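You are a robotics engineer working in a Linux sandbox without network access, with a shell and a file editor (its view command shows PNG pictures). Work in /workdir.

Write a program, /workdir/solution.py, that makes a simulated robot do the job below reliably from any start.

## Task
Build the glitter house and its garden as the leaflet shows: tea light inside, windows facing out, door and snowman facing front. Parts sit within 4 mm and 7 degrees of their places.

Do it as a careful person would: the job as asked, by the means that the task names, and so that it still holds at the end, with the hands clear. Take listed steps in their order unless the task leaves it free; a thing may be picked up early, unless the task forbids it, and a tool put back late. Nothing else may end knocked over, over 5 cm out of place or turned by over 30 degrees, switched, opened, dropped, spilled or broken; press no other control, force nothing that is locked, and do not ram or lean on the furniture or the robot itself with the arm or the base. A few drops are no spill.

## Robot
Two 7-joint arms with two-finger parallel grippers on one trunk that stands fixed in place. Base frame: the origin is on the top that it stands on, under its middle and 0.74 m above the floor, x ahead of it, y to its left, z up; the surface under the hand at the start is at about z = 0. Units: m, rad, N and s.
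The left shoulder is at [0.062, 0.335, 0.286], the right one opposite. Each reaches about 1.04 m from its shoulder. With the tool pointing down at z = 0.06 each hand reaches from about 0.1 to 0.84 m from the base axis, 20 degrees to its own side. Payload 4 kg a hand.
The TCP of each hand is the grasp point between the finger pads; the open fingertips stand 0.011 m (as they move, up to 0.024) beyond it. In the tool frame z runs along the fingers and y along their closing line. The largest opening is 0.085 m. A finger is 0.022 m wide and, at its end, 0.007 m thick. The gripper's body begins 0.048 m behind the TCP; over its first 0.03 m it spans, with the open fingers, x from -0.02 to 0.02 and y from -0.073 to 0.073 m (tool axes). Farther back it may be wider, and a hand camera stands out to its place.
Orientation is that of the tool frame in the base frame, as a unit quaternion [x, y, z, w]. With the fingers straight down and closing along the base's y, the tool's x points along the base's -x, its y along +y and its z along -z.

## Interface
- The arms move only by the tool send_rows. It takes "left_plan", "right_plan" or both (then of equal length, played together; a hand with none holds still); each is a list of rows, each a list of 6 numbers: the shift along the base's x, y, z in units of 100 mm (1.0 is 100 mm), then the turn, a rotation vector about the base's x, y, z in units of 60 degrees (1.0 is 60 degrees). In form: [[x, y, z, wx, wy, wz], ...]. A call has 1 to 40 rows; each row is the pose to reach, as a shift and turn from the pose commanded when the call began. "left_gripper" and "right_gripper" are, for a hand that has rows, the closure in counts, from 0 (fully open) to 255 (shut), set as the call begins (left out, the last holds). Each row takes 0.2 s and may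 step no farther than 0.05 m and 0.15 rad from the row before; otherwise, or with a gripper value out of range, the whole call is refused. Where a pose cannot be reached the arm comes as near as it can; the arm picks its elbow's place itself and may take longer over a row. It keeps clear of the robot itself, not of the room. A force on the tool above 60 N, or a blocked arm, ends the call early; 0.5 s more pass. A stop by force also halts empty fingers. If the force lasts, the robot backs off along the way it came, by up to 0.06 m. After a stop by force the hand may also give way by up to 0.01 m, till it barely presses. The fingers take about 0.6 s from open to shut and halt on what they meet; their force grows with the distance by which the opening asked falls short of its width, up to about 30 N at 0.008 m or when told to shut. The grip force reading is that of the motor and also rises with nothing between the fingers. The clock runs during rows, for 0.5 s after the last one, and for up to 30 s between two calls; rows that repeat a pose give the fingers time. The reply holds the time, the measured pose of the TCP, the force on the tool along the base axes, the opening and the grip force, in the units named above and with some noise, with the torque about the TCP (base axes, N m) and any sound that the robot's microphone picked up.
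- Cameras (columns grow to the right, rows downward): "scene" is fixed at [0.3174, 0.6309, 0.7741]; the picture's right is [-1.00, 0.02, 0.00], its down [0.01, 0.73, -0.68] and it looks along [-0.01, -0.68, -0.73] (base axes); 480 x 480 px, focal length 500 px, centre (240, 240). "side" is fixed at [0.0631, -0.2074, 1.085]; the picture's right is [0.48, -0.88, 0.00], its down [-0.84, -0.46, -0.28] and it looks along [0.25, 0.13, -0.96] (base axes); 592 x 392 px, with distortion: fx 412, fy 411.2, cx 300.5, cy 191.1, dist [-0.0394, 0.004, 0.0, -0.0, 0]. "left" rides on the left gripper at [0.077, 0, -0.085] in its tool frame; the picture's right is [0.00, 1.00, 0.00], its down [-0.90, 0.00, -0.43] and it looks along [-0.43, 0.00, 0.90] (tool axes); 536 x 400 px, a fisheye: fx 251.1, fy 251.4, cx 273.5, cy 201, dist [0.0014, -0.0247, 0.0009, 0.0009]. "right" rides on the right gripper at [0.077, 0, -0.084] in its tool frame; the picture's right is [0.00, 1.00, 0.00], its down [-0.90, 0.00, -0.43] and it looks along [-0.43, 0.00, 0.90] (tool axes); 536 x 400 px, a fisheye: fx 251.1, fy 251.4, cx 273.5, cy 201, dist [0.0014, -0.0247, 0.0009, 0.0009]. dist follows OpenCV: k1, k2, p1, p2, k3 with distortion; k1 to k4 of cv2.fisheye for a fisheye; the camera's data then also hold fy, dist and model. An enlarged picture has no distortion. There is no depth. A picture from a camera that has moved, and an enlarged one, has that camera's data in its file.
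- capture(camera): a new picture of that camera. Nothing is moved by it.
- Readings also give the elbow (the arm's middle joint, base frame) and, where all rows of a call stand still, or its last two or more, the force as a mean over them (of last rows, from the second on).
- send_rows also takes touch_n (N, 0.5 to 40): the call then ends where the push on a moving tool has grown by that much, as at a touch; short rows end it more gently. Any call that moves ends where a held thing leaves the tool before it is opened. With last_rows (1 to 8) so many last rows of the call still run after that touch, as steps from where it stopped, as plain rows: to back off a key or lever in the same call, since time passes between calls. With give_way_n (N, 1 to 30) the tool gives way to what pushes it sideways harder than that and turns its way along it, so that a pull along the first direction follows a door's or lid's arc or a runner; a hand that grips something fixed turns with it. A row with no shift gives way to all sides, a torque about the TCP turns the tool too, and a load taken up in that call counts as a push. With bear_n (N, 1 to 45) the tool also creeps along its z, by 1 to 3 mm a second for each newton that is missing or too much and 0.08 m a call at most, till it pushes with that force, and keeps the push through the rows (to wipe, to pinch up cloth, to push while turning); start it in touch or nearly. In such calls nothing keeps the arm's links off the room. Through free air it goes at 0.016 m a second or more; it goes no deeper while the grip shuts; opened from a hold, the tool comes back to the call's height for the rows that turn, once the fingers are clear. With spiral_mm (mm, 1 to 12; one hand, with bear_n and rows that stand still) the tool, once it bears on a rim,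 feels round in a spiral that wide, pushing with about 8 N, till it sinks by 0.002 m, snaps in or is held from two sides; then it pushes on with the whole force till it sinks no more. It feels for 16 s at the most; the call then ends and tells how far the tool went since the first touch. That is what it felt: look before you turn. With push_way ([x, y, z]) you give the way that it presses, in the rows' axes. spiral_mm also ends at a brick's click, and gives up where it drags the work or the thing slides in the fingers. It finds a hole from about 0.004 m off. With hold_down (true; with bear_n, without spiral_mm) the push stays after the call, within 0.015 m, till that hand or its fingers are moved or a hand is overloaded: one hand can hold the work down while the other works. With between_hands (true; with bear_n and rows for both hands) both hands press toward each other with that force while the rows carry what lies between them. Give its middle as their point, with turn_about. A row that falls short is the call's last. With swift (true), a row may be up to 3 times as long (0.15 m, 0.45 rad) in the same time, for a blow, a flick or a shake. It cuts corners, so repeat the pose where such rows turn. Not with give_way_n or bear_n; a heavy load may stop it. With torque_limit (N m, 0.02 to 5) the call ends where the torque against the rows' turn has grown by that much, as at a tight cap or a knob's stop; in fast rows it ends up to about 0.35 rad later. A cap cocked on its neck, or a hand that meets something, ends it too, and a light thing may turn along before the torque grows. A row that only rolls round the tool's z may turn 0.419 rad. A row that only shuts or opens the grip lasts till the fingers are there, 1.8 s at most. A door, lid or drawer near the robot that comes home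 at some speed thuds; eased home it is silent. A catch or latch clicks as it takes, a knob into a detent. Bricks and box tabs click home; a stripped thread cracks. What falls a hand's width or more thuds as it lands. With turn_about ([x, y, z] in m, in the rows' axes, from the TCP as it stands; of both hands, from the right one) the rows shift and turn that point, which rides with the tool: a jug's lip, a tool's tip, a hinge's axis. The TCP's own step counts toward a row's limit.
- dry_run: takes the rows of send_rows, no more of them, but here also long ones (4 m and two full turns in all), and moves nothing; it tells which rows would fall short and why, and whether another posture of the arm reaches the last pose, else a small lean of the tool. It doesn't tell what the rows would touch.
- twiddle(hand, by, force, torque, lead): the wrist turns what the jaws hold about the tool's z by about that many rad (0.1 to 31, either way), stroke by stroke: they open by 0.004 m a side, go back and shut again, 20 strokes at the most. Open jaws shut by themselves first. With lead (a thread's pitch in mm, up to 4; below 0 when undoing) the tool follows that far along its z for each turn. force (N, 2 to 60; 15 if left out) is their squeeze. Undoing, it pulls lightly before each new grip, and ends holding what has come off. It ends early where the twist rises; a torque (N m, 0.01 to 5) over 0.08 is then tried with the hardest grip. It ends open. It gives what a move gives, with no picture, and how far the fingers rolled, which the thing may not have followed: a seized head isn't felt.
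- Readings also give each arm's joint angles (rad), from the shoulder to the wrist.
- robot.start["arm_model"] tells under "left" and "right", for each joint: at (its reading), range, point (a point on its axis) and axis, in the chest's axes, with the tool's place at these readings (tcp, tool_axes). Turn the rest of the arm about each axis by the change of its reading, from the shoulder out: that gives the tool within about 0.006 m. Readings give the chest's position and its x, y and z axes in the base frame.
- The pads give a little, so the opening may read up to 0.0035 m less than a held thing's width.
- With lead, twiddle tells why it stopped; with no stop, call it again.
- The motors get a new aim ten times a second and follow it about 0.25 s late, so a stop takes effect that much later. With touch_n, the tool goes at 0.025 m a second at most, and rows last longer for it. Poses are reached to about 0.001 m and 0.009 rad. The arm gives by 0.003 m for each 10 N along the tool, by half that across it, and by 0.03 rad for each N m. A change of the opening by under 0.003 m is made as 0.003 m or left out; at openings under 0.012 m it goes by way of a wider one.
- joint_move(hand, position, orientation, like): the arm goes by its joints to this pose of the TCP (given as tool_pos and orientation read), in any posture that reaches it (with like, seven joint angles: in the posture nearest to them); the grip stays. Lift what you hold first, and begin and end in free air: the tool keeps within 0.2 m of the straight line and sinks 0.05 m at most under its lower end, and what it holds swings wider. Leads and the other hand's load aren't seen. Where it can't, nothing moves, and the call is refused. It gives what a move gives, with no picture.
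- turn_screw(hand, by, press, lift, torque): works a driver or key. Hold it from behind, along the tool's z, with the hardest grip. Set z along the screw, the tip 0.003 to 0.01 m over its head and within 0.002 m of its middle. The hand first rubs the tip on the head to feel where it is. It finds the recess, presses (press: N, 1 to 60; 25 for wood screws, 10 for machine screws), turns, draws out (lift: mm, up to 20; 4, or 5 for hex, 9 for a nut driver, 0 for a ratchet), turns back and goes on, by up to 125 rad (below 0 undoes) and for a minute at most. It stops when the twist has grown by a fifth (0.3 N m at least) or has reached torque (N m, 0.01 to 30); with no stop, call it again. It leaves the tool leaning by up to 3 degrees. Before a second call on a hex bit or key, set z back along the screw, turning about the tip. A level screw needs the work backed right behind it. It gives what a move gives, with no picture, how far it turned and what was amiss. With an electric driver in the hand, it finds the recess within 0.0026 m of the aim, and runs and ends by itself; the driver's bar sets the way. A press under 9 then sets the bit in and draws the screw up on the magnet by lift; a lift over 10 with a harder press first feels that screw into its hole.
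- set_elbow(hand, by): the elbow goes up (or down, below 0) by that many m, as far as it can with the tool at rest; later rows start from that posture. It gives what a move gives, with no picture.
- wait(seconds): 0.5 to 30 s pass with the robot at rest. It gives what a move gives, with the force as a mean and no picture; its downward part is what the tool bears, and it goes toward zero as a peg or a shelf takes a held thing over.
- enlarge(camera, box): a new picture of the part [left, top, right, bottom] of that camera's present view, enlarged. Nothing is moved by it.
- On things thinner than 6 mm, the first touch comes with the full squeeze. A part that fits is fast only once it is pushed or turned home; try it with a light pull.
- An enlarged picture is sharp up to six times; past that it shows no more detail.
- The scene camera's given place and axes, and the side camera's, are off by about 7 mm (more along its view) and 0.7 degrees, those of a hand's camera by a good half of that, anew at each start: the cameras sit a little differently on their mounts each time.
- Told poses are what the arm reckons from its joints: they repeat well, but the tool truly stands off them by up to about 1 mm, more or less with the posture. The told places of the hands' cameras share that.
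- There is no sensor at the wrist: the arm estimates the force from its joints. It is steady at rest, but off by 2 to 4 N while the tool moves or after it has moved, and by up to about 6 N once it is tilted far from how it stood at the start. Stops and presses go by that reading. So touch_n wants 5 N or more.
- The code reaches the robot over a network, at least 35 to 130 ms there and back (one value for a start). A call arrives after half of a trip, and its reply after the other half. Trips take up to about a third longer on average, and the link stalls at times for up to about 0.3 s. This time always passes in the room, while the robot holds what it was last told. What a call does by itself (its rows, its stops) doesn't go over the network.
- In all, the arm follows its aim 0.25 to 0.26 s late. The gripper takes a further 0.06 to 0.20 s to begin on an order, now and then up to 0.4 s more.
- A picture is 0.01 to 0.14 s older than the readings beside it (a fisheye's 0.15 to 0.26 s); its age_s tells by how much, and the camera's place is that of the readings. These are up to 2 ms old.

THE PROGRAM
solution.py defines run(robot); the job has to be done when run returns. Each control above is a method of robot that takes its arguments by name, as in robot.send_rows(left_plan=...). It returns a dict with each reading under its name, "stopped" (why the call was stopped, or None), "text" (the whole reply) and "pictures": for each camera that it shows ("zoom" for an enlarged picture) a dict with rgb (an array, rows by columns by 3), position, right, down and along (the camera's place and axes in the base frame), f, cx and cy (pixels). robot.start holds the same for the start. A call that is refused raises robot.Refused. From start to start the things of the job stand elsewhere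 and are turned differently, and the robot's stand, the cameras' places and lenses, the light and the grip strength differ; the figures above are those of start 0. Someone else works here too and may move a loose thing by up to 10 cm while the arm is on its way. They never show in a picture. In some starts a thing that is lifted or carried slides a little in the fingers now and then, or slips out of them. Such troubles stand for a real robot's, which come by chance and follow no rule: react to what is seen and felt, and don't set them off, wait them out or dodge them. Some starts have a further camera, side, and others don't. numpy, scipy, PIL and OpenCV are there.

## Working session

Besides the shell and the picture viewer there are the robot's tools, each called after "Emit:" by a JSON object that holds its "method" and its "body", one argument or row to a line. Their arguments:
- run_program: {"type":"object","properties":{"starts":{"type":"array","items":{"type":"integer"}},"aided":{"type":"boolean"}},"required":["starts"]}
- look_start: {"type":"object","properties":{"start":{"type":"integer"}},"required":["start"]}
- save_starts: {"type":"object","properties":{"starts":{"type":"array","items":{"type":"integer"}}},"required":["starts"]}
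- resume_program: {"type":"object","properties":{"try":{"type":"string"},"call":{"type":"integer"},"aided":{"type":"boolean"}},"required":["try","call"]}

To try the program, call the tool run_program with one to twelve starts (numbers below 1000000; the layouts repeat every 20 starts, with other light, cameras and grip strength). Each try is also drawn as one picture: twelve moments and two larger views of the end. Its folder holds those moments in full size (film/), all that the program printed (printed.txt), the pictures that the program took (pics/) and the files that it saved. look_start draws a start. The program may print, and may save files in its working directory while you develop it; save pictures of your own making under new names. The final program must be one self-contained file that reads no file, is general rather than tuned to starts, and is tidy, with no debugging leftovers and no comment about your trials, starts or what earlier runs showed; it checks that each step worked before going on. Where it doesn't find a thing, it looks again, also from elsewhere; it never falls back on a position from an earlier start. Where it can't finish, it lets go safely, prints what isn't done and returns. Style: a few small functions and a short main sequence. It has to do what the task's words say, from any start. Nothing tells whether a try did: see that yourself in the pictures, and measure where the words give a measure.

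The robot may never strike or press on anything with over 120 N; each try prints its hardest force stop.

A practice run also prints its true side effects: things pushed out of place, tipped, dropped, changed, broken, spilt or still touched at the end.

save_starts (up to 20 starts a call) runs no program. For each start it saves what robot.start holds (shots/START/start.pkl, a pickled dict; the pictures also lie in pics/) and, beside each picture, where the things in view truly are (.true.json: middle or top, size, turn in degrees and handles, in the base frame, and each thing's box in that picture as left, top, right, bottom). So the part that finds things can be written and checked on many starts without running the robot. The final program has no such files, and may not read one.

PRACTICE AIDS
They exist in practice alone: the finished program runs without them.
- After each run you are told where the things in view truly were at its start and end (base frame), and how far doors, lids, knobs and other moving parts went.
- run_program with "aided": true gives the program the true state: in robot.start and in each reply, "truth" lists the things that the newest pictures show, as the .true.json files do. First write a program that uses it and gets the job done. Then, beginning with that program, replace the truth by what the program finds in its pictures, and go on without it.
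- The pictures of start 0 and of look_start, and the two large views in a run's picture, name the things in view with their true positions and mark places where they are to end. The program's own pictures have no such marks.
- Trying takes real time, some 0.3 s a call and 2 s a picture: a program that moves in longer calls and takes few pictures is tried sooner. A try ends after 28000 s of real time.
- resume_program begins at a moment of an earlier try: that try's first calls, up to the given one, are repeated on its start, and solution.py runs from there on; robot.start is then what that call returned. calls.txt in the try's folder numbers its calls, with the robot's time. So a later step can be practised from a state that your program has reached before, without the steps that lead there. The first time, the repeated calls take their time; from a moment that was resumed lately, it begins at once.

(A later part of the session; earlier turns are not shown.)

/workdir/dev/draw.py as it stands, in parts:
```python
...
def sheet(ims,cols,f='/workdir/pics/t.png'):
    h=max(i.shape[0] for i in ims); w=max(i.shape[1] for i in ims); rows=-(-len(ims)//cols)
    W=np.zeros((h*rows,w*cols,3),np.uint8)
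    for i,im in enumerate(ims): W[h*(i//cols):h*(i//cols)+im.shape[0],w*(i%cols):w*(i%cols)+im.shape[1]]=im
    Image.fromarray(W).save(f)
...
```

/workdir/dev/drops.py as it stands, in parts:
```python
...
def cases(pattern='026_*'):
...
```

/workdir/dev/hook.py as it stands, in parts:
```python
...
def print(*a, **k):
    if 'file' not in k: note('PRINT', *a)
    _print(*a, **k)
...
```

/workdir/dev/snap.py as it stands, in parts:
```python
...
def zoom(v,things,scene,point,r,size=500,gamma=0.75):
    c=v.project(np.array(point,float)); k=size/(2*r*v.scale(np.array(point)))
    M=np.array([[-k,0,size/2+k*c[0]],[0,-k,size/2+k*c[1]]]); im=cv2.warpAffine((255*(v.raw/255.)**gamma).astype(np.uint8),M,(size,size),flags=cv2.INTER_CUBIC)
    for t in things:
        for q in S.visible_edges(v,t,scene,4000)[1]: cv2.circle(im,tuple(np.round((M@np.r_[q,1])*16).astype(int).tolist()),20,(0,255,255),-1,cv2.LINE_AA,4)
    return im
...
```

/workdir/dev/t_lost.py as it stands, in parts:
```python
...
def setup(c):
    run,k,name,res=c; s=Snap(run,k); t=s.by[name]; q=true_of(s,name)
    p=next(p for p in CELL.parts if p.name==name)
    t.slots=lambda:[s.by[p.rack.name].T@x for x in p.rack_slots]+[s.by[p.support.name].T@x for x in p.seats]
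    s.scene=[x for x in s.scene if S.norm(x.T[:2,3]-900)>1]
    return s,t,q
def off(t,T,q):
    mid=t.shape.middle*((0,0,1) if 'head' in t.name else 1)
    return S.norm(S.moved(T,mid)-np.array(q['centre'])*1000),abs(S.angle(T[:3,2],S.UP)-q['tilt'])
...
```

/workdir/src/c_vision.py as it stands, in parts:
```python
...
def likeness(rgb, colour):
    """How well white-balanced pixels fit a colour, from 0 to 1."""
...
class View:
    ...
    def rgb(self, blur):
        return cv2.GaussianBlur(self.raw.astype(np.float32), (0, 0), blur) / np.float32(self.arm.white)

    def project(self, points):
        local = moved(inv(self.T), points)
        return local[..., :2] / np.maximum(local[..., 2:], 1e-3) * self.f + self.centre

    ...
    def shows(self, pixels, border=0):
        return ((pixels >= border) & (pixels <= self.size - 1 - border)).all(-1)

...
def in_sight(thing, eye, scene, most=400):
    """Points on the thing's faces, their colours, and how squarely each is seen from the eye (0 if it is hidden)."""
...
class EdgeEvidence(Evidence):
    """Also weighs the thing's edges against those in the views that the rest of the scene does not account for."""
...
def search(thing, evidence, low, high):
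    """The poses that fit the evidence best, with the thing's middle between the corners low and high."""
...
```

```bash
cd /workdir; cat src/h_building.py; cat src/g_planning.py
```

```text
# ---------------------------------------------------------------- building

DITHER = [(0, 0), (0, 1), (0, -1), (1.2, 0), (-1.2, 0)]  # where to try in turn while a part catches on the rim of its slot


class Builder(Cell):
    """Takes the parts to their seats."""

    def free_spots(self, part):
        """Places on the table between the arms, the roomiest first."""
        others = [t for t in self.scene + trunk() if t is not part]
        return sorted(itertools.product(range(130, 500, 30), range(-240, 241, 40)), key=lambda spot: 0.2 * spot[0] + 0.1 * abs(spot[1])
                      - min(t.shape.distance(part.shape, inv(t.T) @ pose(*spot, 20), 90) for t in others))

    def laid_out(self, part, attitude):
        """Poses on free places of the table, in an attitude that is turned all round."""
        turns = np.array([pose(yaw=yaw) @ attitude for yaw in range(0, 360, 30)])[:, :3, :3]
        return [T for spot in self.free_spots(part)[:2] for T in set_down(part.shape, turns, np.tile(spot, (len(turns), 1)), [])]

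    def stopovers(self, part):
        """Supports, and seats on them, from which a part can be gripped anew."""
        if part.rack:
            return [(part.rack, part.rack_slots)]
        return [(self.table, self.laid_out(part, pose(roll=tilt) @ pose(yaw=90) @ inv(part.level()))) for tilt, _ in part.rests[:1 + part.rolls]]

    def carry(self, arm, goal, gap=None):
        if not self.travel(arm, goal, gap):
            raise Trouble("there is no clear way")

    def pick(self, part, plan):
        """Takes a part from where it rests, or from the other hand."""
        arm, grip, giver = plan.arm, plan.grip, plan.giver and plan.giver.arm
        way = self.hand(arm, grip.width + PLAY).retreat(part.T @ grip.T)
        self.carry(arm, shifted(part.T @ grip.T, way * BACK_OFF), grip.width + PLAY)
        self.check(part, [self.view(a, part.middle(), part.shape.radius + 25) for a in (arm, giver) if a])
        goal = (part.T if giver else part.straightened()) @ grip.T @ pose(z=grip.dip)
        arm.glide(shifted(goal, way * (BACK_OFF - 15)), 46)
        arm.glide(goal, 10)
        arm.width = grip.width
        if not arm.holds(part) or abs(arm.gap - grip.width) > 1.6 + 0.13 * grip.width:
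            self.let_go(arm)
            raise Lost(part)
        part.put(arm.T @ inv(grip.T @ pose(z=grip.dip)), arm)
        if giver:
            self.let_go(giver)
            self.park(giver)
        arm.glide(shifted(arm.T, LIFT * UP), 6)

    def let_go(self, arm):
        arm.fingers(arm.width + PLAY)
        arm.glide(shifted(arm.T, self.hand(arm).retreat(arm.T) * BACK_OFF))

    def lay_down(self, arm):
        """Puts what a hand holds on a free place of the table, by touch."""
        part = self.load(arm)
        self.carry(arm, shifted(arm.T, np.r_[self.free_spots(part)[0], part.shape.radius + 40] - part.middle()))
        arm.follow(arm.line(arm.T, shifted(arm.T, -UP * self.hand(arm).lowest(arm.T)), 4), touch_n=8)
        part.put(part.T)
        self.let_go(arm)

    def measure(self, part, plan):
        """Fits the part, and what it is to sit on, to what both hands see."""
        focus = (part.middle() + moved(plan.support.T @ plan.seat, part.shape.middle) + part.T[:3, 3]) / 3
        radius = 0.8 * (part.shape.radius + norm(part.middle() - focus) + 30)
        views = [self.view(arm, focus, radius) for arm in (plan.arm, self.other(plan.arm))]
        free = [(t, (0.5, 0.5, 0.5, 2, 2, 0.5) if t.carrier else (2, 2, 1, 0.1, 0.1, 1))
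                for t in (plan.support.carrier, plan.support) if t not in (None, self.table)]
        closing = np.round(np.abs(plan.grip.T[:3, 1]))
        free.append((part, np.r_[4 - 4 * closing, 5 * closing] if part.carrier is plan.arm and plan.grip.width < 5 else part.freedom))
        missed = track(views, free, self.scene, [(views[:1], WOBBLE), (views[1:], WOBBLE * 1.5)])
        if missed:
            raise Lost(missed)

    def aim(self, part, plan, height):
        """Holds the part over its seat, by eye. Returns the plan with the grip as it truly is."""
        arm = plan.arm
        for _ in range(3):
            self.measure(part, plan)
            plan = plan._replace(grip=plan.grip._replace(T=inv(part.local)))
            goal, end = hand_pose(plan, height), hand_pose(plan)
            if turn_between(arm.T, goal) > 20 or arm.strain(end) > 1.1 or Hand(arm, arm.gap, self.obstacles(arm, self.other(arm))).clearance(end, 0) < -1:
                raise Trouble("it has shifted too far in the hand")
            if norm(moved(goal @ part.local, part.shape.outline) - moved(part.T, part.shape.outline), axis=1).max() < 3:
                break
            arm.glide(goal, 6)
        return plan

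    def lower(self, part, plan, height, way):
        """Takes the part from a height over its seat down a way, given as offsets from the seat, and tries again where it catches."""
        arm = plan.arm
        for aside in DITHER:
            plan = self.aim(part, plan, height)
            seat = plan.seat @ pose(*aside)
            stations = [arm.T, *(plan.support.T @ frame(seat[:3, 3]) @ step @ frame((0, 0, 0), seat[:3, :3]) @ plan.grip.T for step in (pose(z=height), *way))]
            arm.follow([T for a, b in zip(stations, stations[1:]) for T in arm.line(a, b, 4)], touch_n=15)
            if not arm.holds(part):
                raise Lost(part)
            self.measure(part, plan)
            if (inv(plan.support.T) @ part.T - plan.seat - way[-1])[2, 3] < 2.3:
                return
            arm.glide(stations[1], 6)
        raise Trouble("it catches on its way in")

    def place(self, part, plan):
        arm = plan.arm
        plan = plan._replace(grip=plan.grip._replace(T=inv(part.local)))
        hover = hover_height(plan, part, self.obstacles(arm))
        self.carry(arm, hand_pose(plan, hover + BACK_OFF))
        if plan.support is not self.table:
            board = plan.support.carrier or plan.support
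            self.check(board, [self.view(arm, hand_pose(plan)[:3, 3], 120)])
        high = arm.T
        try:
            arm.glide(hand_pose(plan, hover + 25), 15)
            hands = [Thing("hand", hand_shape(round(arm.gap)), hand_pose(plan, height)) for height in (0, hover)]
            watcher = self.face(Thing(part.name, part.shape, plan.support.T @ plan.seat), [self.other(arm)],
                                part.watched_from[-1:], hands + arm.parts()[1:], arm.T[:3, 1], hover)
            part.watched_from.append(watcher.camera())
            heights = [hover, *(h for h in part.pauses if h < hover - 10)]
            for height, target in zip(heights, heights[1:]):
                self.lower(part, plan, height, [pose(z=target)])
            way_in = {part.support: part.way_in, part.rack: circling(RACK_TOP - RACK_SLOT_FLOOR)}.get(plan.support, [])
            self.lower(part, plan, heights[-1], way_in + [pose(z=-0.3)])
        except Trouble:
            arm.follow(arm.line(arm.T, shifted(arm.T, UP * (high - arm.T)[2, 3]), 6))
            raise
        part.put(part.T)
        self.let_go(arm)
        self.measure(part, plan)
        part.settle()

    def move(self, part, setbacks):
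        """Takes a part to its seat, or a step toward that. Tells whether there was a way."""
        self.park(*self.arms)
        plan = Planner(self, part, setbacks).choose()
        if plan and plan.giver:
            if part.carrier is not plan.giver.arm:
                self.pick(part, plan.giver)
            self.carry(plan.giver.arm, hand_pose(plan.giver))
        if plan:
            if part.carrier is not plan.arm:
                self.pick(part, plan)
            self.place(part, plan)
        return bool(plan)

    def install(self, part):
        """Brings a part to its seat, and tries again where a step fails."""
        setbacks = unseen = 0
        for _ in range(12):
            try:
                if part.carrier in self.arms and not part.carrier.holds(part):
                    part.put(shifted(part.T, UP * (20 - part.middle()[2])))
                    self.lost = part
                unseen = unseen + 1 if self.lost is part and part.carrier in self.arms else 0
                if unseen > 2:
                    self.lay_down(part.carrier)
                if self.lost and self.lost.carrier not in self.arms:
                    self.find_again(self.lost)
                self.lost = None
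                if part.carrier is part.support:
                    return
                if not self.move(part, int(setbacks)):
                    raise Stuck(f"there is no way to grip the {part.name}")
            except Lost as missing:
                self.lost = missing.args[0]
                setbacks += 0.5
            except Trouble as trouble:
                print(f"{part.name}: {trouble}")
                setbacks += 1
        raise Stuck(f"the {part.name} does not get to its place")

    def inspect(self):
        """Looks the finished model over from three sides, and closely at what seems amiss. Tells whether all is in place."""
        views = []
        for _ in range(3):
            views.append(self.look_at(self.base, 0, views))
        if track(views, [(self.base, self.base.freedom)], self.scene, [([view], WOBBLE) for view in views[1:]]):
            self.find_again(self.base)
            return False
        for part in self.parts:
            seat = part.local
            if sum(len(visible_edges(view, part, self.scene, 500)[0]) for view in views) > 60:
                if track(views, [(part, part.freedom)], self.scene) or not part.settle():
                    part.put(part.support.T @ seat)
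                    if not self.examine(part) or not part.settle():
                        self.find_again(part)
        return all(part.carrier is part.support for part in self.parts)

    def finish(self, arm):
        if self.load(arm):
            self.lay_down(arm)
        self.park(arm)


def run(robot):
    builder = Builder(robot)
    try:
        builder.survey()
        for _ in range(3):
            for part in builder.parts:
                builder.install(part)
            if builder.inspect():
                break
        else:
            raise Stuck("the parts do not stay in their places")
    except (Trouble, Stuck) as trouble:
        missing = [part.name for part in builder.parts if part.carrier is not part.support or part is builder.lost]
        print(f"Stopped, as {trouble}. Not in place: {', '.join(missing)}.")
    for arm in builder.arms:
        try:
            builder.finish(arm)
        except Trouble as trouble:
            print(f"The {arm.side} hand is not clear, as {trouble}.")


# ---------------------------------------------------------------- choosing grips

PLAY, LIFT, MEETING_HEIGHT = 12.0, 22.0, 290.0
Plan = namedtuple("Plan", "arm grip support seat giver", defaults=[None])


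def hand_pose(plan, height=0):
    """The pose of the hand that holds the part at a height over the plan's seat."""
    return plan.support.T @ pose(z=height) @ plan.seat @ plan.grip.T


def hover_height(plan, part, obstacles):
    """The least height over the seat from which on the part and the hand are clear of everything."""
    hand = Hand(plan.arm, plan.grip.width, obstacles, (part.shape, inv(plan.grip.T)))
    clear = [hand.clearance(hand_pose(plan, height), 5) >= 5 for height in range(8, 160, 3)]
    return next((8 + 3 * k for k in range(len(clear)) if all(clear[k:k + 10])), 160)


class Planner:
    """Finds the arm, grip and seat for a part that leave the most room and strain the least."""

    def __init__(self, cell, part, setbacks):
        self.cell, self.part, self.setbacks, self.rooms = cell, part, setbacks, {}
        self.holder = part.carrier if part.carrier in cell.arms else None
        self.obstacles = {arm: cell.obstacles(arm, part, self.holder) for arm in cell.arms}

    def tightness(self, arm, width, T):
        """A cost for the want of room round a grip at the pose T: open, and shut on the way straight up."""
        key = arm, width, *np.round(T[:3] * (50, 50, 50, 1)).flat
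        if key not in self.rooms:
            least, shut = Hand(arm, width + PLAY, self.obstacles[arm]).clearance(T, 8), Hand(arm, width, self.obstacles[arm])
            for rise in range(0, 60, 12):
                least = shut.clearance(shifted(T, rise * UP), least) if least > 1 else 0
            self.rooms[key] = least
        return 60 / self.rooms[key] - 60 / 8 if self.rooms[key] > 1 else np.inf

    def tight_at_start(self, plan):
        if self.holder:
            return 0
        fouls = hand_shape(plan.grip.width + 4).distance(self.part.shape, inv(plan.grip.T), 0) < -0.5
        return np.inf if fouls else self.tightness(plan.arm, plan.grip.width, self.part.T @ plan.grip.T)

    def tight_at_end(self, plan):
        return self.tightness(plan.arm, plan.grip.width, hand_pose(plan))

    def takes(self, grips):
        """The ways to take the part as it is now, as cost, arm and grip."""
        if self.holder:
            return [(0, self.holder, Grip(inv(self.part.local), self.holder.width, 0))]
        whims = np.random.default_rng(self.setbacks).uniform(0, 10 * self.setbacks, len(grips))  # so that a failed grip gives way to others
        grips = [grip._replace(T=self.part.level() @ grip.T, cost=grip.cost + whim) for grip, whim in zip(grips, whims)]
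        return [(grip.cost + arm.effort(self.part.T @ grip.T), arm, grip) for arm in self.cell.arms for grip in grips]

    def plans(self, takes, support, seats):
        plans = [(cost + 4 * k * (len(seats) < 5), Plan(arm, grip, support, seat))
                 for cost, arm, grip in takes if cost < np.inf for k, seat in enumerate(seats)]
        return [(cost + plan.arm.effort(hand_pose(plan)), plan) for cost, plan in plans]

    def workable(self, plan):
        """Whether the arm has a clear way to the part, on to the seat and out again."""
        arm, grip, part, obstacles = plan.arm, plan.grip, self.part, self.obstacles[plan.arm]
        rest, seat = plan.giver.seat if plan.giver else part.T, plan.support.T @ plan.seat
        hover, loaded = hover_height(plan, part, obstacles), Hand(arm, grip.width, obstacles, (part.shape, inv(grip.T)))
        start, over, low, goal = rest @ grip.T, *(hand_pose(plan, height) for height in (hover + BACK_OFF, hover, 0))

        def empty(place):
            return Hand(arm, grip.width + PLAY, obstacles + [Thing(part.name, part.shape, place)])

        there = [] if arm is self.holder else empty(rest).approach(start)
        across = there is not None and loaded.passes(arm.line(over, low, 15), 3) and next(loaded.routes(shifted(start, LIFT * UP), over), None)
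        out = across and list(itertools.islice(empty(seat).ways_out(goal), 1))
        return out and arm.reaches(there + [start] + across + [goal] + out)

    def best(self, grips, support, seats, *penalties):
        ranked = best_first(self.plans(self.takes(grips), support, seats), self.tight_at_start, self.tight_at_end, *penalties)
        return next(filter(self.workable, itertools.islice(ranked, 20)), None)

    def direct(self):
        return self.best(self.part.grips, self.part.support, self.part.seats)

    def dead_end(self, plan):
        """A cost that bars a stopover from which the part cannot go straight to its seat."""
        key = plan.seat.tobytes()
        if key not in self.rooms:
            onward = copy.copy(self)
            onward.part, onward.holder = copy.copy(self.part), None
            onward.part.put(plan.support.T @ plan.seat)
            self.rooms[key] = 0 if onward.direct() else np.inf
        return self.rooms[key]

    def by_stopover(self):
        grips = self.part.grips + self.part.spare_grips
        return next(filter(None, (self.best(grips, *stopover, self.dead_end) for stopover in self.cell.stopovers(self.part))), None)

    def meetings(self, give, take):
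        """Pairs of a cost and the taker's plan, for poses in which one hand can hold the part out to the other."""
        a, b = give.grip.T, take.grip.T
        giving, taking = (hand_shape(round(plan.grip.width + PLAY)) for plan in (give, take))
        between = [inv(a) @ b @ pose(z=-back) for back in (0, 20, 40)]
        if angle(a[:3, 2], b[:3, 2]) < 55 or any(min(giving.distance(taking, T, 6), taking.distance(giving, inv(T), 6)) < 6 for T in between):
            return []
        up, left = -unit(a[:3, 2] + b[:3, 2]), unit(b[:3, 2] - a[:3, 2]) * give.arm.sign
        upright = frame((0, 0, 0), np.array([np.cross(left, up), left, up])) @ frame(-(a[:3, 3] + b[:3, 3]) / 2)
        seats = [pose(x, y, MEETING_HEIGHT, yaw, pitch) @ upright
                 for x, y, yaw, pitch in itertools.product((260, 380), (-120, 0, 120), (0, -30, 30), (0, -30))]
        costs = [give.arm.effort(seat @ a) + take.arm.effort(seat @ b) for seat in seats]
        return [(costs[k], take._replace(giver=give._replace(seat=seats[k]))) for k in np.argsort(costs)[:2]]

    def handed_over(self):
        part, pairs = self.part, []
        gives = [(cost, Plan(arm, grip, self.cell.table, None)) for cost, arm, grip in self.takes(part.spare_grips + part.grips)]
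        for arm in self.cell.arms:
            own = list(itertools.islice(best_first([(c, p) for c, p in gives if p.arm is not arm], self.tight_at_start), 8))
            seated = self.plans([(grip.cost, arm, grip) for grip in part.grips * bool(own)], part.support, part.seats)
            for k, take in enumerate(itertools.islice(best_first(seated, self.tight_at_end), 12)):
                pairs += [(cost + 2 * j + k + self.tight_at_start(give) + self.tight_at_end(take) + give.arm.effort(part.T @ give.grip.T), plan)
                          for j, give in enumerate(own) for cost, plan in self.meetings(give, take)]
        return next((p for p in itertools.islice(best_first(pairs), 20) if self.workable(p.giver) and self.workable(p)), None)

    def into_the_open(self):
        part = self.part
        return None if part.carrier else self.best(part.grips + part.spare_grips + part.last_grips, self.cell.table, self.cell.laid_out(part, part.T))

    def choose(self):
        """Straight to the seat if that can be done; else to where it can be gripped anew, by way of the other hand, or just to more room."""
        return self.direct() or self.by_stopover() or self.handed_over() or self.into_the_open()
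```

```bash
cd /workdir; cat src/b_models.py; cat dev/drops.py dev/hook_drop.py dev/build.py
```

```text
# ---------------------------------------------------------------- the kit

WHITE, CREAM, BEIGE, RED, BRICK, GREEN, TEAL, BLACK, AMBER, ORANGE, BROWN, WOOD, RACK, SLOT, ROBOT, UNKNOWN = range(16)

BASE_TOP, SLOT_FLOOR, RACK_TOP, RACK_SLOT_FLOOR, NOSE_HEIGHT = 20.0, 7.0, 16.5, 6.0, 7.8
BOARDS = ("base", "wall rack", "tree rack")
WALL_SLOTS = [(-50, y, 90.6, 3.6) for y in (92, 40, -20, -75)] + [(62, y, 60.6, 3.6) for y in (40, 92)]
TREE_SLOTS = [(-68, y, 26.6, 3.6) for y in (-85, -29, 27, 83)] + [(88, -75, 10.6, 10.6)]
GABLE = [(-45, 0), (45, 0), (45, 74), (0, 119), (-45, 74)]


def cavities(slots, floor, top, colours):
    """The chamfers and shafts of slots, which are given by their middles and sizes."""
    def cavity(x, y, dx, dy, *levels):
        return np.vstack([box((x - dx / 2 - wider, x + dx / 2 + wider), (y - dy / 2 - wider, y + dy / 2 + wider), (z,)) for wider, z in levels])

    return ([(colours[0], cavity(*slot, (0, top - 1.2), (1.2, top))) for slot in slots]
            + [(colours[1], cavity(*slot, (0, floor), (0, top - 1.2))) for slot in slots])


def rack_shape(slots):
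    return Shape([(RACK, box((-110, 110), (-110, 110), (0, RACK_TOP)))], 5, cavities(slots, RACK_SLOT_FLOOR, RACK_TOP, (RACK, BROWN)))


def leaflet_shape():
    return Shape([(CREAM, np.array([(x, y, z) for x in (-212, 212) for y, z in ((0, 0), (148, 257), (200, 0))]))], 10)


def tray_shape():
    sides = [box((-135, 135), (112, 115), (0, 52)), box((132, 135), (-115, 115), (0, 52))]
    return Shape([(CREAM, p) for side in sides for p in (side, side * (-1, -1, 1))]
                 + [(CREAM, box((-132, 132), (-112, 112), (0, 4))), (RED, lathe([(80, 4), (70, 35), (30, 55)], 24))], 8)


def base_shape():
    slots = [(0, -2, 90.6, 3.6), (0, 66, 90.6, 3.6), (-42.5, 32, 3.6, 60.6), (42.5, 32, 3.6, 60.6),
             (-100, 40, 26.6, 3.6), (-100, 40, 3.6, 26.6), (100, 34, 26.6, 3.6), (100, 34, 3.6, 26.6),
             (-78, -70, 90.6, 3.6), (78, -70, 90.6, 3.6), (-72, -30, 8.6, 8.6), (68, -28, 10.6, 10.6)]
    stones = [(BEIGE, lathe([(8, 20), (8, 20.3)], 10, at)) for at in ((3, -18), (-3, -36), (3, -54), (-3, -72))]
    shape = Shape([(WHITE, box((-140, 140), (-85, 85), (0, BASE_TOP))), (WHITE, lathe([(23.1, 20), (23.1, 25.8)], 24, (0, 32))), *stones], 5,
                  cavities(slots, SLOT_FLOOR, BASE_TOP, (WHITE, SLOT)))
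    shape.edges = shape.edges[shape.edges[:, 2] > BASE_TOP - 1.5]  # the sides take on the table's colour, which blurs the lower edges
    return shape


def painted(colour, xs, zs, layer):
    return colour, box(xs, (-1.5 - 0.02 * layer, -1.48 - 0.02 * layer), zs)


def wall_shape(outline, windows, extras=()):
    panes = [painted(colour, (x - 9 + rim, x + 9 - rim), (z - 11 + rim, z + 11 - rim), 1 + rim / 2)
             for x, z in windows for colour, rim in ((CREAM, 0), (AMBER, 2))]
    return Shape([(CREAM, plate(outline, (-1.48, 1.48))), (RED, plate(outline, (-1.5, -1.48))), (BEIGE, plate(outline, (1.48, 1.5))),
                  *panes, *extras], 3)


def door_wall_shape():
    return wall_shape(GABLE, [(-29.5, 42), (29.5, 42), (0, 86)], [
        painted(CREAM, (-12, 12), (13, 55), 1), painted(GREEN, (-10, 10), (15, 53), 2), (WHITE, box((-15, 15), (-9.5, -1.5), (57, 60)))])


def tree_shape(colour, slot_from_top):
    tiers = [(0, 13, 22, 13), (22, 29, 48, 17), (48, 24, 51.7, 22.3), (51.7, 22.3, 74, 12), (74, 18, 102, 5.5)]
    pieces = []
    for z0, w0, z1, w1 in tiers:
        if (z0 > 50) == slot_from_top:
            half = plate([(1.8, z0), (w0, z0), (w1, z1), (1.8, z1)])
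            pieces += [half, mirrored(half)]
        else:
            pieces.append(plate([(-w0, z0), (w0, z0), (w1, z1), (-w1, z1)]))
    return Shape([(colour, p) for p in pieces], 3)


def fence_shape():
    pickets = [plate([(x - 4, 18), (x + 4, 18), (x + 4, 42.8), (x, 47.8), (x - 4, 42.8)]) for x in np.linspace(-41, 41, 7)]
    rails = [box((-45, 45), (-1.5, 1.5), zs) for zs in ((0, 18), (31, 37))]
    return Shape([(BROWN, p) for p in pickets + rails], 3)


def roof_shape():
    slope = plate([(0, 51.5), (51.5, 0), (52, 0), (52, 4), (0, 56)], (-44, 44))
    ribs = [plate([(0, 45.5), (45.5, 0), (51.5, 0), (0, 51.5)], ys) for ys in ((-42, -39), (39, 42))]
    halves = [(WHITE, p) for half in [slope] + ribs for p in (half, mirrored(half))]
    return Shape(halves + [(BRICK, plate([(12, 44), (30, 26), (30, 78), (12, 78)], (-1, 17))),
                           (WHITE, box((11.2, 30.8), (-1.8, 17.8), (78, 80.6)))], 3)


def lamp_shape():
    def square(*levels):
        return np.vstack([box((-h, h), (-h, h), (z,)) for h, z in levels])
    return Shape([(BLACK, square((4.8, 0), (4.8, 26))), (BLACK, square((2.65, 26), (2.65, 66.7))),
                  (AMBER, square((7.8, 66.7), (7.8, 84))), (BLACK, square((9.8, 84), (1.6, 93.2)))], 2)


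def tea_light_shape():
    return Shape([(CREAM, lathe([(18.3, 0), (19, 0.7), (19, 17.3), (18.3, 18)], 24)),
                  (AMBER, lathe([(2.5, 18), (4.5, 23), (3.8, 29), (1, 37)], 10))], 2)


def body_shape():
    return Shape([(WOOD, lathe([(3, 0), (4, 1), (4, 12.5)], 12)), (WOOD, lathe([(2.5, 40), (2.5, 47), (1.6, 49)], 12)),
                  (CREAM, lathe([(9.5, 12.5), (13.8, 17.5), (15, 25.3), (13.8, 31.5), (9.2, 37.7)])),
                  (RED, lathe([(10.3, 37.7), (9.5, 40)]))], 1.6)


def head_shape():
    return Shape([(CREAM, lathe([(7, 0), (10, 3.5), (11, 8.8), (10.3, 13.3), (7.5, 17)])),
                  (BLACK, lathe([(12, 17), (12, 18.5)])), (BLACK, lathe([(7.5, 18.5), (7.5, 29.8)])),
                  (ORANGE, moved(pose(z=NOSE_HEIGHT, roll=90), lathe([(2, 10.3), (0.2, 17.3)], 8)))], 1.4)


Grip = namedtuple("Grip", "T width cost dip", defaults=[0])  # dip: how much farther the hand goes in, to be sure of a thin edge


def fingertip(gap):
    """How far the fingers reach beyond the TCP."""
    return 24.5 - 57.15 + np.sqrt(57.15 ** 2 - (gap / 2 - 6) ** 2)


def pinches(width, lowest, across=(0,), leans=range(-45, 46, 15), spins=(0,), at=(0, 0), cost=0):
    """Poses of the hand on an upright part, with the pads reaching down to the lowest level."""
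    grips = []
    for x, lean, spin, flip in itertools.product(across, leans, spins, (0, 180)):
        pad = pose(x, 0, lowest + 11 * (abs(np.sin(np.radians(lean))) + np.cos(np.radians(lean))), pitch=180 + lean)
        grips.append(Grip(pose(*at, yaw=spin) @ pad @ pose(z=11 - fingertip(width), yaw=flip), width, cost + (lean / 15) ** 2 + abs(x) / 6))
    return grips


def edge_pinches(width, middle, closing, depth=1.5, sides=(0, 180)):
    """Poses of the hand on a part that lies on its face, with the fingertips down to a depth past its middle plane."""
    return [Grip(pose(yaw=side) @ pose(*middle, roll=-90) @ pose(z=depth - 1.3 - fingertip(width), yaw=closing + flip), width, 0, 1.3)
            for side in sides for flip in (0, 180)]


def waist_pinches(width, levels, depth):
    """Poses of the hand all round a part that rolls, with the fingertips down to a depth past its axis."""
    return [Grip(pose(z=level, yaw=spin, pitch=lean) @ pose(z=depth - fingertip(width), yaw=flip), width, 2 + k + abs(spin) / 5)
            for k, level in enumerate(levels) for lean, spin, flip in itertools.product(range(0, 360, 15), (0, -20, 20, -35, 35), (0, 180))]


def circling(rim):
    """A way down past a rim at some height over the seat, in narrowing circles: the chamfers do not guide a part that is pushed straight."""
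    return [pose(z=rim + 0.8 - 3.6 * share, yaw=60 * k) @ pose(2 - 1.1 * share, yaw=-60 * k) for k, share in enumerate(np.linspace(0, 1, 24))]


def hooking():
    """The roof's way down: its back rib first draws the back gable upright, as the gables may lean apart."""
    return [pose(0, y, 50 + z, roll=roll) @ pose(z=-50) for y, z, roll in ((3.5, 12, -5), (3.5, 4, -5), (-2.5, 4, -5), (-2.5, 1, 0))]


class Part(Thing):
    """A piece of the kit: where it sits on its support, by which turns it may sit there, and how it can be gripped.

    rests lists how it may lie about: the tilt of its axis, and by how much it may be rolled about that.
    Spare grips serve only to pick it up, to be gripped anew, and last grips only to take it out of a corner.
    squeeze is how far the fingers are asked to shut beyond its width: little for what a hard grip would crush.
    """

    def __init__(self, name, shape, support, seat, grips, turns=(0,), rests=((90, 0), (-90, 0), (0, 0)), rack=None, slot=np.eye(4)):
        super().__init__(name, shape, slot, rack)
        self.support, self.seats, self.grips, self.rests = support, [seat @ pose(yaw=turn) for turn in turns], grips, rests
        self.round, self.rack, self.rack_slots = len(turns) > 4, rack, [slot, slot @ pose(yaw=180)] * bool(rack)
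        self.rolls, self.spare_grips, self.last_grips, self.squeeze, self.watched_from = rests[1][0] in range(80, 91), [], [], np.inf, []
        self.freedom, self.pauses, self.way_in, self.slack = (4, 4, 4, 5, 5, 0 if self.rolls else 6), [18], circling(13), (4.5, 7)

    def slots(self):
        return [self.rack.T @ slot for slot in self.rack_slots] + [self.support.T @ seat for seat in self.seats]

    def level(self):
        """The turn about its own axis that makes a grip close level on a round part, however it lies."""
        return pose(yaw=np.degrees(np.arctan2(self.T[2, 1], self.T[2, 0])) * self.rolls)

    def straightened(self):
        """Its pose, less a slight lean: gripped at that lean, it would jam in its slot."""
        return pose(*self.T[:3, 3], yaw_of(self.T)) if angle(self.T[:3, 2], UP) < 4 else self.T

    def sits_in(self, support, seat):
        goal = support.T @ seat
        turn = angle(self.T[:3, 2], goal[:3, 2]) if self.round else turn_between(self.T, goal)
        return norm(self.middle() - moved(goal, self.shape.middle)) < self.slack[0] and turn < self.slack[1]

    def settle(self):
        """Lets it ride on what it now sits in, and tells whether that is its support."""
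        places = [(self.support, seat) for seat in self.seats] + [(self.rack, slot) for slot in self.rack_slots]
        self.carrier, self.local = next((place for place in places if self.sits_in(*place)), (None, self.T))
        return self.carrier is self.support


def kit(base, wall_rack, tree_rack):
    """The parts in the leaflet's order."""
    hands, around, one_way = ("left", "right"), range(0, 360, 30), range(0, 61, 15)
    side, along_fence = [(-30, 0), (30, 0), (30, 72), (-30, 72)], (0, -14, 14, -27, 27, -36, 36)

    def racked(name, shape, seat, grips, rack, slot, turns=(0,), support=base):
        return Part(name, shape, support, seat, grips, turns, rack=rack, slot=pose(*slot[:2], RACK_SLOT_FLOOR))

    def slot(x, y, yaw=0):
        return pose(x, y, SLOT_FLOOR, yaw)

    light = Part("tea light", tea_light_shape(), base, pose(0, 32, BASE_TOP),
                 pinches(38, 8.5, (0, 4), one_way, around), around, [(0, 0), (90, 0), (133, 0)])
    gables = [racked("back wall", wall_shape(GABLE, [(-20, 45), (20, 45)]), slot(0, 66, 180), pinches(3, 78), wall_rack, WALL_SLOTS[0]),
              racked("door wall", door_wall_shape(), slot(0, -2), pinches(3, 78), wall_rack, WALL_SLOTS[1])]
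    sides = [racked(f"{name} wall", wall_shape(side, [(-14, 45), (14, 45)]), slot(42.5 * sign, 32, 90 * sign),
                    pinches(3, 40, (0, -7, 7)) + pinches(3, 52, (0, -7, 7), cost=6), wall_rack, place) for name, sign, place in zip(hands, (-1, 1), WALL_SLOTS[4:])]
    roof = Part("roof", roof_shape(), base, pose(0, 32, 74.5), pinches(20, 52, at=(21, 8)) + pinches(20, 60, spins=(0, 90), at=(21, 8), cost=4),
                rests=[(0, 0), (11, 180), (90, 0), (-90, 0), (105, 180), (130, 180)])
    greens = [racked(f"{name} green tree half", tree_shape(GREEN, True), slot(*at), pinches(3, 62), tree_rack, place, (0, 180))
              for name, at, place in zip(hands, ((-100, 40), (100, 34)), TREE_SLOTS)]
    teals = [racked(f"{name} teal tree half", tree_shape(TEAL, False), np.eye(4), pinches(3, 68, (-16.5, 16.5)), tree_rack, place,
                    (90, -90), green) for name, green, place in zip(hands, greens, TREE_SLOTS[2:])]
    lamp = racked("street lamp", lamp_shape(), slot(68, -28), pinches(20, 58, spins=(0, 90)) + pinches(20, 68, spins=(0, 90), cost=6),
                  tree_rack, TREE_SLOTS[4], (0, 180, 90, -90))
    body = Part("snowman body", body_shape(), base, pose(-72, -30, 8.5),
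                pinches(30, 16, (0, 4), one_way, around), around, [(0, 0), (90, 0), (59, 0), (115, 0)])
    head = Part("snowman head", head_shape(), body, pose(z=40), pinches(23, 4, (0, 3, 6), one_way, around)
                + pinches(15, 20, (0, 3), one_way, around, cost=4) + pinches(15, 20, (6,), one_way, around, cost=15), rests=[(0, 0), (85, 180)])
    fences = [racked(f"{name} fence", fence_shape(), slot(x, -70), pinches(3, 19, along_fence), wall_rack, place, (0, 180))
              for name, x, place in zip(hands, (-78, 78), WALL_SLOTS[2:])]
    gables[0].spare_grips = edge_pinches(72, (16, 0, 94), 112.5) + edge_pinches(72, (-16, 0, 94), 67.5)  # from a side to the far slope
    gables[1].spare_grips = gables[0].spare_grips + edge_pinches(30, (0, 0, 58.5), 90, -1.5, [0])
    lamp.spare_grips = edge_pinches(10, (0, 0, 12), 90, 4, range(0, 360, 90))
    roof.spare_grips = [grip._replace(T=pose(yaw=side) @ pose(36, 0, 17.8, 0, 135) @ pose(yaw=90) @ grip.T)
                        for side in (0, 180) for grip in pinches(3, 0, (0, -20, 20))]
    light.way_in, body.way_in, head.way_in, roof.way_in, roof.slack = circling(5.8), circling(11.5), [], hooking(), (3.5, 3)
    light.spare_grips, body.spare_grips = waist_pinches(38, (9, 3, 15), 7), waist_pinches(30, (25,), 8)
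    head.spare_grips = waist_pinches(22, (8.8,), 6)
    body.last_grips, head.last_grips = waist_pinches(8, (0,), 3), waist_pinches(15, (31,), 4)
    light.squeeze = 5.5
    for wall in sides:
        wall.spare_grips = edge_pinches(60, (0, 0, 14), 90)
    for half in greens + teals:
        half.spare_grips = edge_pinches(26, (0, 0, 9), 90)
    for teal in teals:
        teal.pauses = [56, 18]
    for fence in fences:
        fence.spare_grips = [grip for x in (-34, -20.5, 20.5, 34) for grip in edge_pinches(46, (x, 0, 23), 0)]
        fence.rack_slots += [slot for gable in gables for slot in gable.rack_slots]
    return [light, *gables, *sides, roof, *greens, *teals, lamp, body, head, *fences]
# the cases in which a part was looked for again: run, snap of the first search, part, outcome
import re,glob,pickle,numpy as np
from snap import *
NAMES={'tea light':'battery tea light','roof':'house roof','base':'snowy base','left wall':'side wall','right wall':'side wall','left fence':'picket fence','right fence':'picket fence'}
def cases(pattern='026_*'):
    out=[]
    for d in sorted(glob.glob('/workdir/runs/'+pattern)):
        run=d.split('/')[-1]; L=open(d+'/log.txt').read().split('\n')
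        for i,l in enumerate(L):
            m=re.search(r'PRINT ([a-z ]+): .*left the tool',l)
            if not m: continue
            name=m.group(1); rest=L[i+1:]
            j=next((j for j,q in enumerate(rest) if f'install {name} DONE' in q or 'GAVE UP' in q or 'Stopped' in q),len(rest)-1)
            k=next((int(re.search(r'#(\d+)',q).group(1)) for q in rest[:j] if re.search(r'spot #\d+ '+name,q)),None)
            if k is not None: out.append((run,k,name,'ok' if 'DONE' in rest[j] else 'GRIP' if 'no way' in rest[j] else 'SEE'))
    return out
def true_of(s,name):
    n=NAMES.get(name,name.replace('left ','').replace('right ','')); c=[q for q in s.d['truth'] if q['name']==n]
    twin=[t for m,t in s.by.items() if m!=name and NAMES.get(m,m.replace('left ','').replace('right ',''))==n]
    c=[q for q in c if not twin or S.norm(np.array(q['centre'])*1000-twin[0].middle())>6]
    return c[0] if c else None
if __name__=='__main__':
    C=cases(); ims=[]; import collections; print(collections.Counter(c[3] for c in C))
    for run,k,name,res in C:
        if res!=sys.argv[1]: continue
        s=Snap(run,k); q=true_of(s,name)
        print(run[9:],k,name,q and (np.round(np.array(q['centre'])*1000).tolist(),q['yaw'],q['tilt']),'from',s.by[name].middle().round())
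        p=np.array(q['centre'])*1000 if q else s.by[name].middle()
        ims.append(zoom(s.views[-1],[],s.scene,p,85,300))
    sheet(ims,5)


# ---- development hook: lets some parts go while they are carried, to test the recovery
import zlib
DROP = {'armed': None, 'done': set(), 'rng': None}
_go = Arm.go
def go(self, poses, gap=None):
    if DROP['armed'] and DROP['armed'][0] is self and len(poses) > 3:
        DROP['armed'][1] -= 1
        if DROP['armed'][1] < 0:
            DROP['armed'] = None; k = int(DROP['rng'].integers(1, len(poses)))
            _go(self, poses[:k]); self.fingers(self.width + 9); self.follow([self.T] * 3, max(0, self.width - 6)); note('DROPPED', v6(self.T)[:3])
            raise Trouble('the held thing left the tool')
    _go(self, poses, gap)
Arm.go = go
_place = Builder.place
def place(self, part, plan):
    if DROP['rng'] is None: DROP['rng'] = np.random.default_rng(zlib.crc32(self.arms[0].lens['rgb'].tobytes()))
    if part.name not in DROP['done'] and plan.support is part.support:
        DROP['done'].add(part.name)
        if DROP['rng'].random() < 0.55 and not (part.name == 'tea light' and plan.arm.side == 'left'): DROP['armed'] = [plan.arm, 0 if DROP['rng'].random() < 0.8 else 1]
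    try: _place(self, part, plan)
    finally: DROP['armed'] = None
Builder.place = place
_find_again = Cell.find_again
def find_again(self, thing):
    try: return _find_again(self, thing)
    except Trouble as e:
        if 'nowhere' in str(e): raise Stuck(str(e))
        raise
Cell.find_again = find_again
_install = Builder.install
def install(self, part):
    needs = [p for p in self.parts if p is part.support or part.name == 'roof' and p.name in ('back wall', 'door wall')]
    if any(p.carrier is not p.support for p in needs): return
    try: _install(self, part)
    except Stuck as e:
        print('GAVE UP', part.name, ':', e); self.lost = None
        for arm in self.arms:
            try: self.finish(arm)
            except Trouble: pass
        if 'nowhere' in str(e): part.put(pose(900, 900, 0))
Builder.install = install
Builder.inspect = lambda self: True
import glob,sys
src=''.join(open(f).read() for f in sorted(glob.glob('/workdir/src/*.py')))
open('/workdir/dev/sol.py','w').write(src)
extra=''.join(open(f).read() for f in sys.argv[2:])
if len(sys.argv)>1: open('/workdir/solution.py','w').write(src+extra)
```

```bash
cd /workdir/dev; export OMP_NUM_THREADS=1; time python3 t_lost.py 2>&1 | cut -c1-200; cat snap.py | head -60
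```

```text
55 first 44 among 49
102 25 back wall GRIP t76 rank [1] best 0.55 off 11/3 good 0.48 t20 | near truth 0.68 col 0.41 off 3/1 bestcol 0.32
106 25 door wall SEE t82 rank [] best 0.25 off 228/45 good 0.00 t18 | near truth 0.12 col -0.49 off 2/1 bestcol -0.01
106 199 left fence SEE t90 rank [] best 0.16 off 91/4 good 0.00 t18 | near truth 0.08 col 0.00 off 18/1 bestcol -0.08
109 33 door wall SEE t98 rank [] best 0.24 off 310/3 good 0.00 t18 | near truth 0.20 col -0.16 off 5/4 bestcol -0.00
113 23 back wall ok t8 rank [5] best 0.24 off 154/15 good 0.17 t20 | near truth 0.28 col -0.06 off 1/1 bestcol -0.01
113 89 right teal tree half ok t0 rank [2] best 0.56 off 9/20 good 0.51 t20 | near truth 0.66 col 0.42 off 1/0 bestcol 0.36
80 19 back wall SEE t2 rank [4] best 0.30 off 119/91 good 0.16 t19 | near truth 0.26 col -0.12 off 1/1 bestcol -0.08
80 114 left fence SEE t79 rank [] best 0.24 off 135/28 good 0.00 t18 | near truth 0.06 col 0.00 off 19/17 bestcol -0.02
87 136 right fence SEE t123 rank [] best 0.50 off 169/40 good 0.00 t18 | near truth 0.10 col -0.26 off 3/8 bestcol 0.00
92 71 right green tree half ok t111 rank [1] best 0.15 off 54/110 good 0.14 t18 | near truth 0.37 col 0.04 off 1/0 bestcol -0.16
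96 49 right wall SEE t90 rank [] best 0.34 off 114/38 good 0.00 t18 | near truth 0.12 col -0.36 off 1/0 bestcol 0.20
from draw import *
import pickle,glob,functools
class R: start=pickle.load(open('/workdir/shots/0/start.pkl','rb'))
CELL=S.Cell(R)
SHAPES={t.name:t.shape for t in [CELL.base,*CELL.racks,*CELL.parts,CELL.table]}
SHAPES.update({'leaflet':S.leaflet_shape(),'tray':S.Shape([(S.UNKNOWN,S.box((-141,141),(-123,123),(0,70)))],10),'room wall':S.Shape([(S.CREAM,S.box((0,50),(-900,900),(0,700)))])})
@functools.lru_cache(20)
def snaps(run): return pickle.load(open(glob.glob(f'/workdir/runs/{run}/snaps.pkl')[0],'rb'))
class Snap:
    def __init__(s,run,k):
        d=s.d=snaps(run)[k]; s.label=d['label']; s.views=[]; arms={h:S.Arm(R,h) for h in('left','right')}
        for q in d['views']:
            for a,(T,g,e) in zip(arms.values(),q['state']): a.T,a.gap,a.elbow=T,g,e
            v=S.View.__new__(S.View); v.raw=cv2.imdecode(q['jpg'],1); v.f,v.centre=q['f'],q['centre']
            if 'axes' in q: v.told=arms[q['side']].T; v.mount=S.inv(v.told)@q['told']@S.frame((0,0,0),q['axes']); v.local=q['T']@S.frame((0,0,0),q['axes'])@S.inv(v.mount)
            else: v.told,v.mount,v.local=q['told'],q['mount'],q['local']
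            v.size=np.array(v.raw.shape[1::-1])
            v.arm=arms[q['side']]; v.arm.white=q['white']; v.robot_parts=[p for a in arms.values() for p in a.parts()]+S.trunk(); v.state=q['state']; s.views.append(v)
        s.arms=arms; s.by={n:S.Thing(n,SHAPES[n],T) for n,T,c in d['things']}
        for p in CELL.parts:
            if p.name in s.by: s.by[p.name].rests,s.by[p.name].freedom,s.by[p.name].round=p.rests,p.freedom,p.round
        for n,T,c in d['things']:
            if c in s.by: s.by[n].put(T,s.by[c])
        s.scene=list(s.by.values()); s.free=[(s.by[n],sp) for n,sp in d['free']]; s.loose=[([s.views[i] for i in g],sp) for g,sp in d['loose']]; s.windows=d['windows']
    def refine(s): return S.refine(s.views,s.free,s.scene,s.windows,s.loose)
    def show(s,size=760,things=None,crop=None,plain=False): return [overlay(v,[] if plain else things or [t for t,_ in s.free],s.scene,size,crop=crop) for v in s.views]
def zoom(v,things,scene,point,r,size=500,gamma=0.75):
    c=v.project(np.array(point,float)); k=size/(2*r*v.scale(np.array(point)))
    M=np.array([[-k,0,size/2+k*c[0]],[0,-k,size/2+k*c[1]]]); im=cv2.warpAffine((255*(v.raw/255.)**gamma).astype(np.uint8),M,(size,size),flags=cv2.INTER_CUBIC)
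    for t in things:
        for q in S.visible_edges(v,t,scene,4000)[1]: cv2.circle(im,tuple(np.round((M@np.r_[q,1])*16).astype(int).tolist()),20,(0,255,255),-1,cv2.LINE_AA,4)
    return im
if __name__=='__main__':
    ims=[]
    for a in sys.argv[2:]:
        run,k=(sys.argv[1],a) if ':' not in a else a.split(':')
        s=Snap(run,int(k)); print(s.label,np.round(s.refine(),2)); ims+=s.show(760 if len(sys.argv)<4 else 500)
    sheet(ims,2 if len(ims)<3 else 4 if len(ims)>6 or len(ims)==4 else 3)
real	6m35.692s
user	11m59.319s
sys	0m43.570s
```

```bash
cd /workdir/dev; export OMP_NUM_THREADS=1; cat > _v.py <<'E'
from t_lost import *
ims=[]
for c in cases():
    if (c[0][14:],c[1]) not in [('106',25),('106',199),('109',33),('113',23),('80',19),('80',114),('87',136),('96',49),('92',71)]: continue
    s,t,q=setup(c); p=np.array(q['centre'])*1000
    for v in s.views[:2]:
        ims.append(zoom(v,[],s.scene,p,95,250,1.0))
    print(c[0],c[1],c[2],p.round(),len(s.views))
sheet(ims,6)
E
python3 _v.py
```

```text
Traceback (most recent call last):
  File "/workdir/dev/_v.py", line 9, in <module>
    sheet(ims,6)
    ~~~~~^^^^^^^
  File "/workdir/dev/draw.py", line 15, in sheet
    h=max(i.shape[0] for i in ims); w=max(i.shape[1] for i in ims); rows=-(-len(ims)//cols)
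ValueError: max() iterable argument is empty
```

```bash
cd /workdir/dev; export OMP_NUM_THREADS=1; sed -i 's/c\[0\]\[14:\]/c[0][9:]/' _v.py; python3 _v.py
```

```text
026_start106 25 door wall [275.  79.  27.] 2
026_start106 199 left fence [390. 225.  20.] 2
026_start109 33 door wall [305. 347.   8.] 2
026_start113 23 back wall [375.   4.  72.] 2
026_start80 19 back wall [436. -57.  67.] 2
026_start80 114 left fence [299. 227.  28.] 2
026_start87 136 right fence [211.  58.  14.] 2
026_start92 71 right green tree half [ 393. -148.   20.] 2
026_start96 49 right wall [312.   3.  23.] 2
```

View /workdir/pics/t.png

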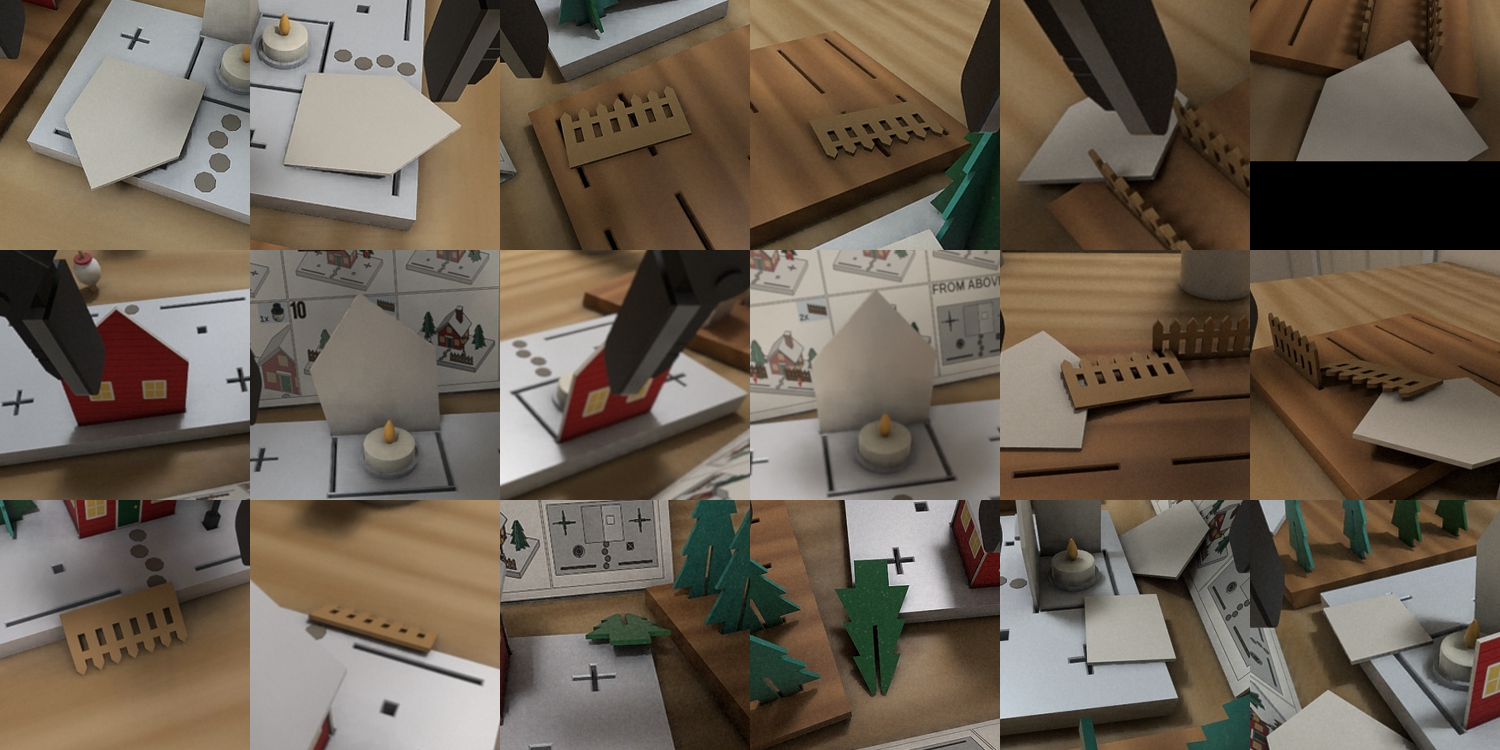

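```bash
cd /workdir/dev; export OMP_NUM_THREADS=1; cat > _v.py <<'E'
from t_lost import *
def one(c):
    s,t,q=setup(c)
    if not q or not('wall' in t.name or 'fence' in t.name): return
    ev=S.EdgeEvidence(t,s.views,s.scene); c0=np.array(q['centre'][:2])*1000
    Q=S.search(t,ev,c0-4,c0+4); Q=[T for T in Q if off(t,T,q)[0]<8 and off(t,T,q)[1]<15]
    if not Q: return
    t.T=Q[0]; out=[]
    for v in s.views[:2]:
        pts,col,w=S.in_sight(t,v.T[:3,3],s.scene+v.robot_parts,1000); px=v.project(pts)
        for k in (S.BEIGE,S.BROWN):
            ok=(col==k)&(w>0.2)&v.shows(px,2)
            if ok.sum()<30: continue
            u,vv=px[ok].T.round().astype(int); rgb=v.rgb(0.7)[vv,u]; l=np.log(rgb+0.03)
            out.append(f"{np.median(l[:,0]-l[:,1]):.2f} {np.median(l[:,2]-l[:,1]):.2f} L{np.median(rgb.mean(1)):.2f} like {S.likeness(rgb,k).mean():.2f}")
    return out and f"{c[0][9:]} {c[2]} t{q['tilt']} "+' | '.join(out)
with Pool(2) as P: print(*filter(None,P.map(one,cases(),1)),sep='\n')
E
time python3 _v.py
```

```text
102 back wall t76 0.14 -0.19 L0.30 like 0.89
102 right fence t0 0.29 -0.48 L0.27 like 0.68 | 0.25 -0.39 L0.31 like 0.37
106 door wall t82 0.04 -0.07 L0.96 like 0.17 | 0.04 -0.08 L0.93 like 0.18
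106 left fence t90 0.25 -0.41 L0.45 like 0.34 | 0.25 -0.41 L0.45 like 0.36
109 back wall t28 0.14 -0.17 L0.47 like 0.94
109 door wall t98 0.06 -0.10 L0.66 like 0.48 | 0.06 -0.10 L0.65 like 0.46
109 left fence t0 0.37 -0.57 L0.25 like 0.88 | 0.36 -0.56 L0.21 like 0.89
113 back wall t8 0.07 -0.10 L0.63 like 0.45
113 right fence t0 0.29 -0.46 L0.28 like 0.67 | 0.26 -0.39 L0.27 like 0.32
80 back wall t2 0.07 -0.10 L0.61 like 0.52
80 door wall t82 0.05 -0.08 L0.86 like 0.28 | 0.05 -0.07 L1.00 like 0.24
80 left fence t79 0.24 -0.35 L0.57 like 0.17 | 0.34 -0.45 L0.35 like 0.61
87 left wall t2 0.14 -0.18 L0.45 like 0.95
87 left fence t0 0.35 -0.53 L0.24 like 0.93 | 0.30 -0.45 L0.30 like 0.78
87 right fence t123 0.25 -0.39 L0.40 like 0.35 | 0.25 -0.40 L0.61 like 0.16
92 door wall t8 0.08 -0.12 L0.51 like 0.65
92 left fence t2 0.32 -0.51 L0.27 like 0.83 | 0.32 -0.49 L0.35 like 0.87
96 back wall t90 0.04 -0.08 L0.95 like 0.26 | 0.05 -0.08 L0.81 like 0.27
96 door wall t19 0.07 -0.12 L0.57 like 0.64
96 right wall t90 0.04 -0.08 L0.89 like 0.26 | 0.04 -0.08 L0.89 like 0.25
96 right fence t8 0.28 -0.43 L0.28 like 0.58 | 0.27 -0.43 L0.35 like 0.53
real	1m26.363s
user	2m38.681s
sys	0m9.853s
```

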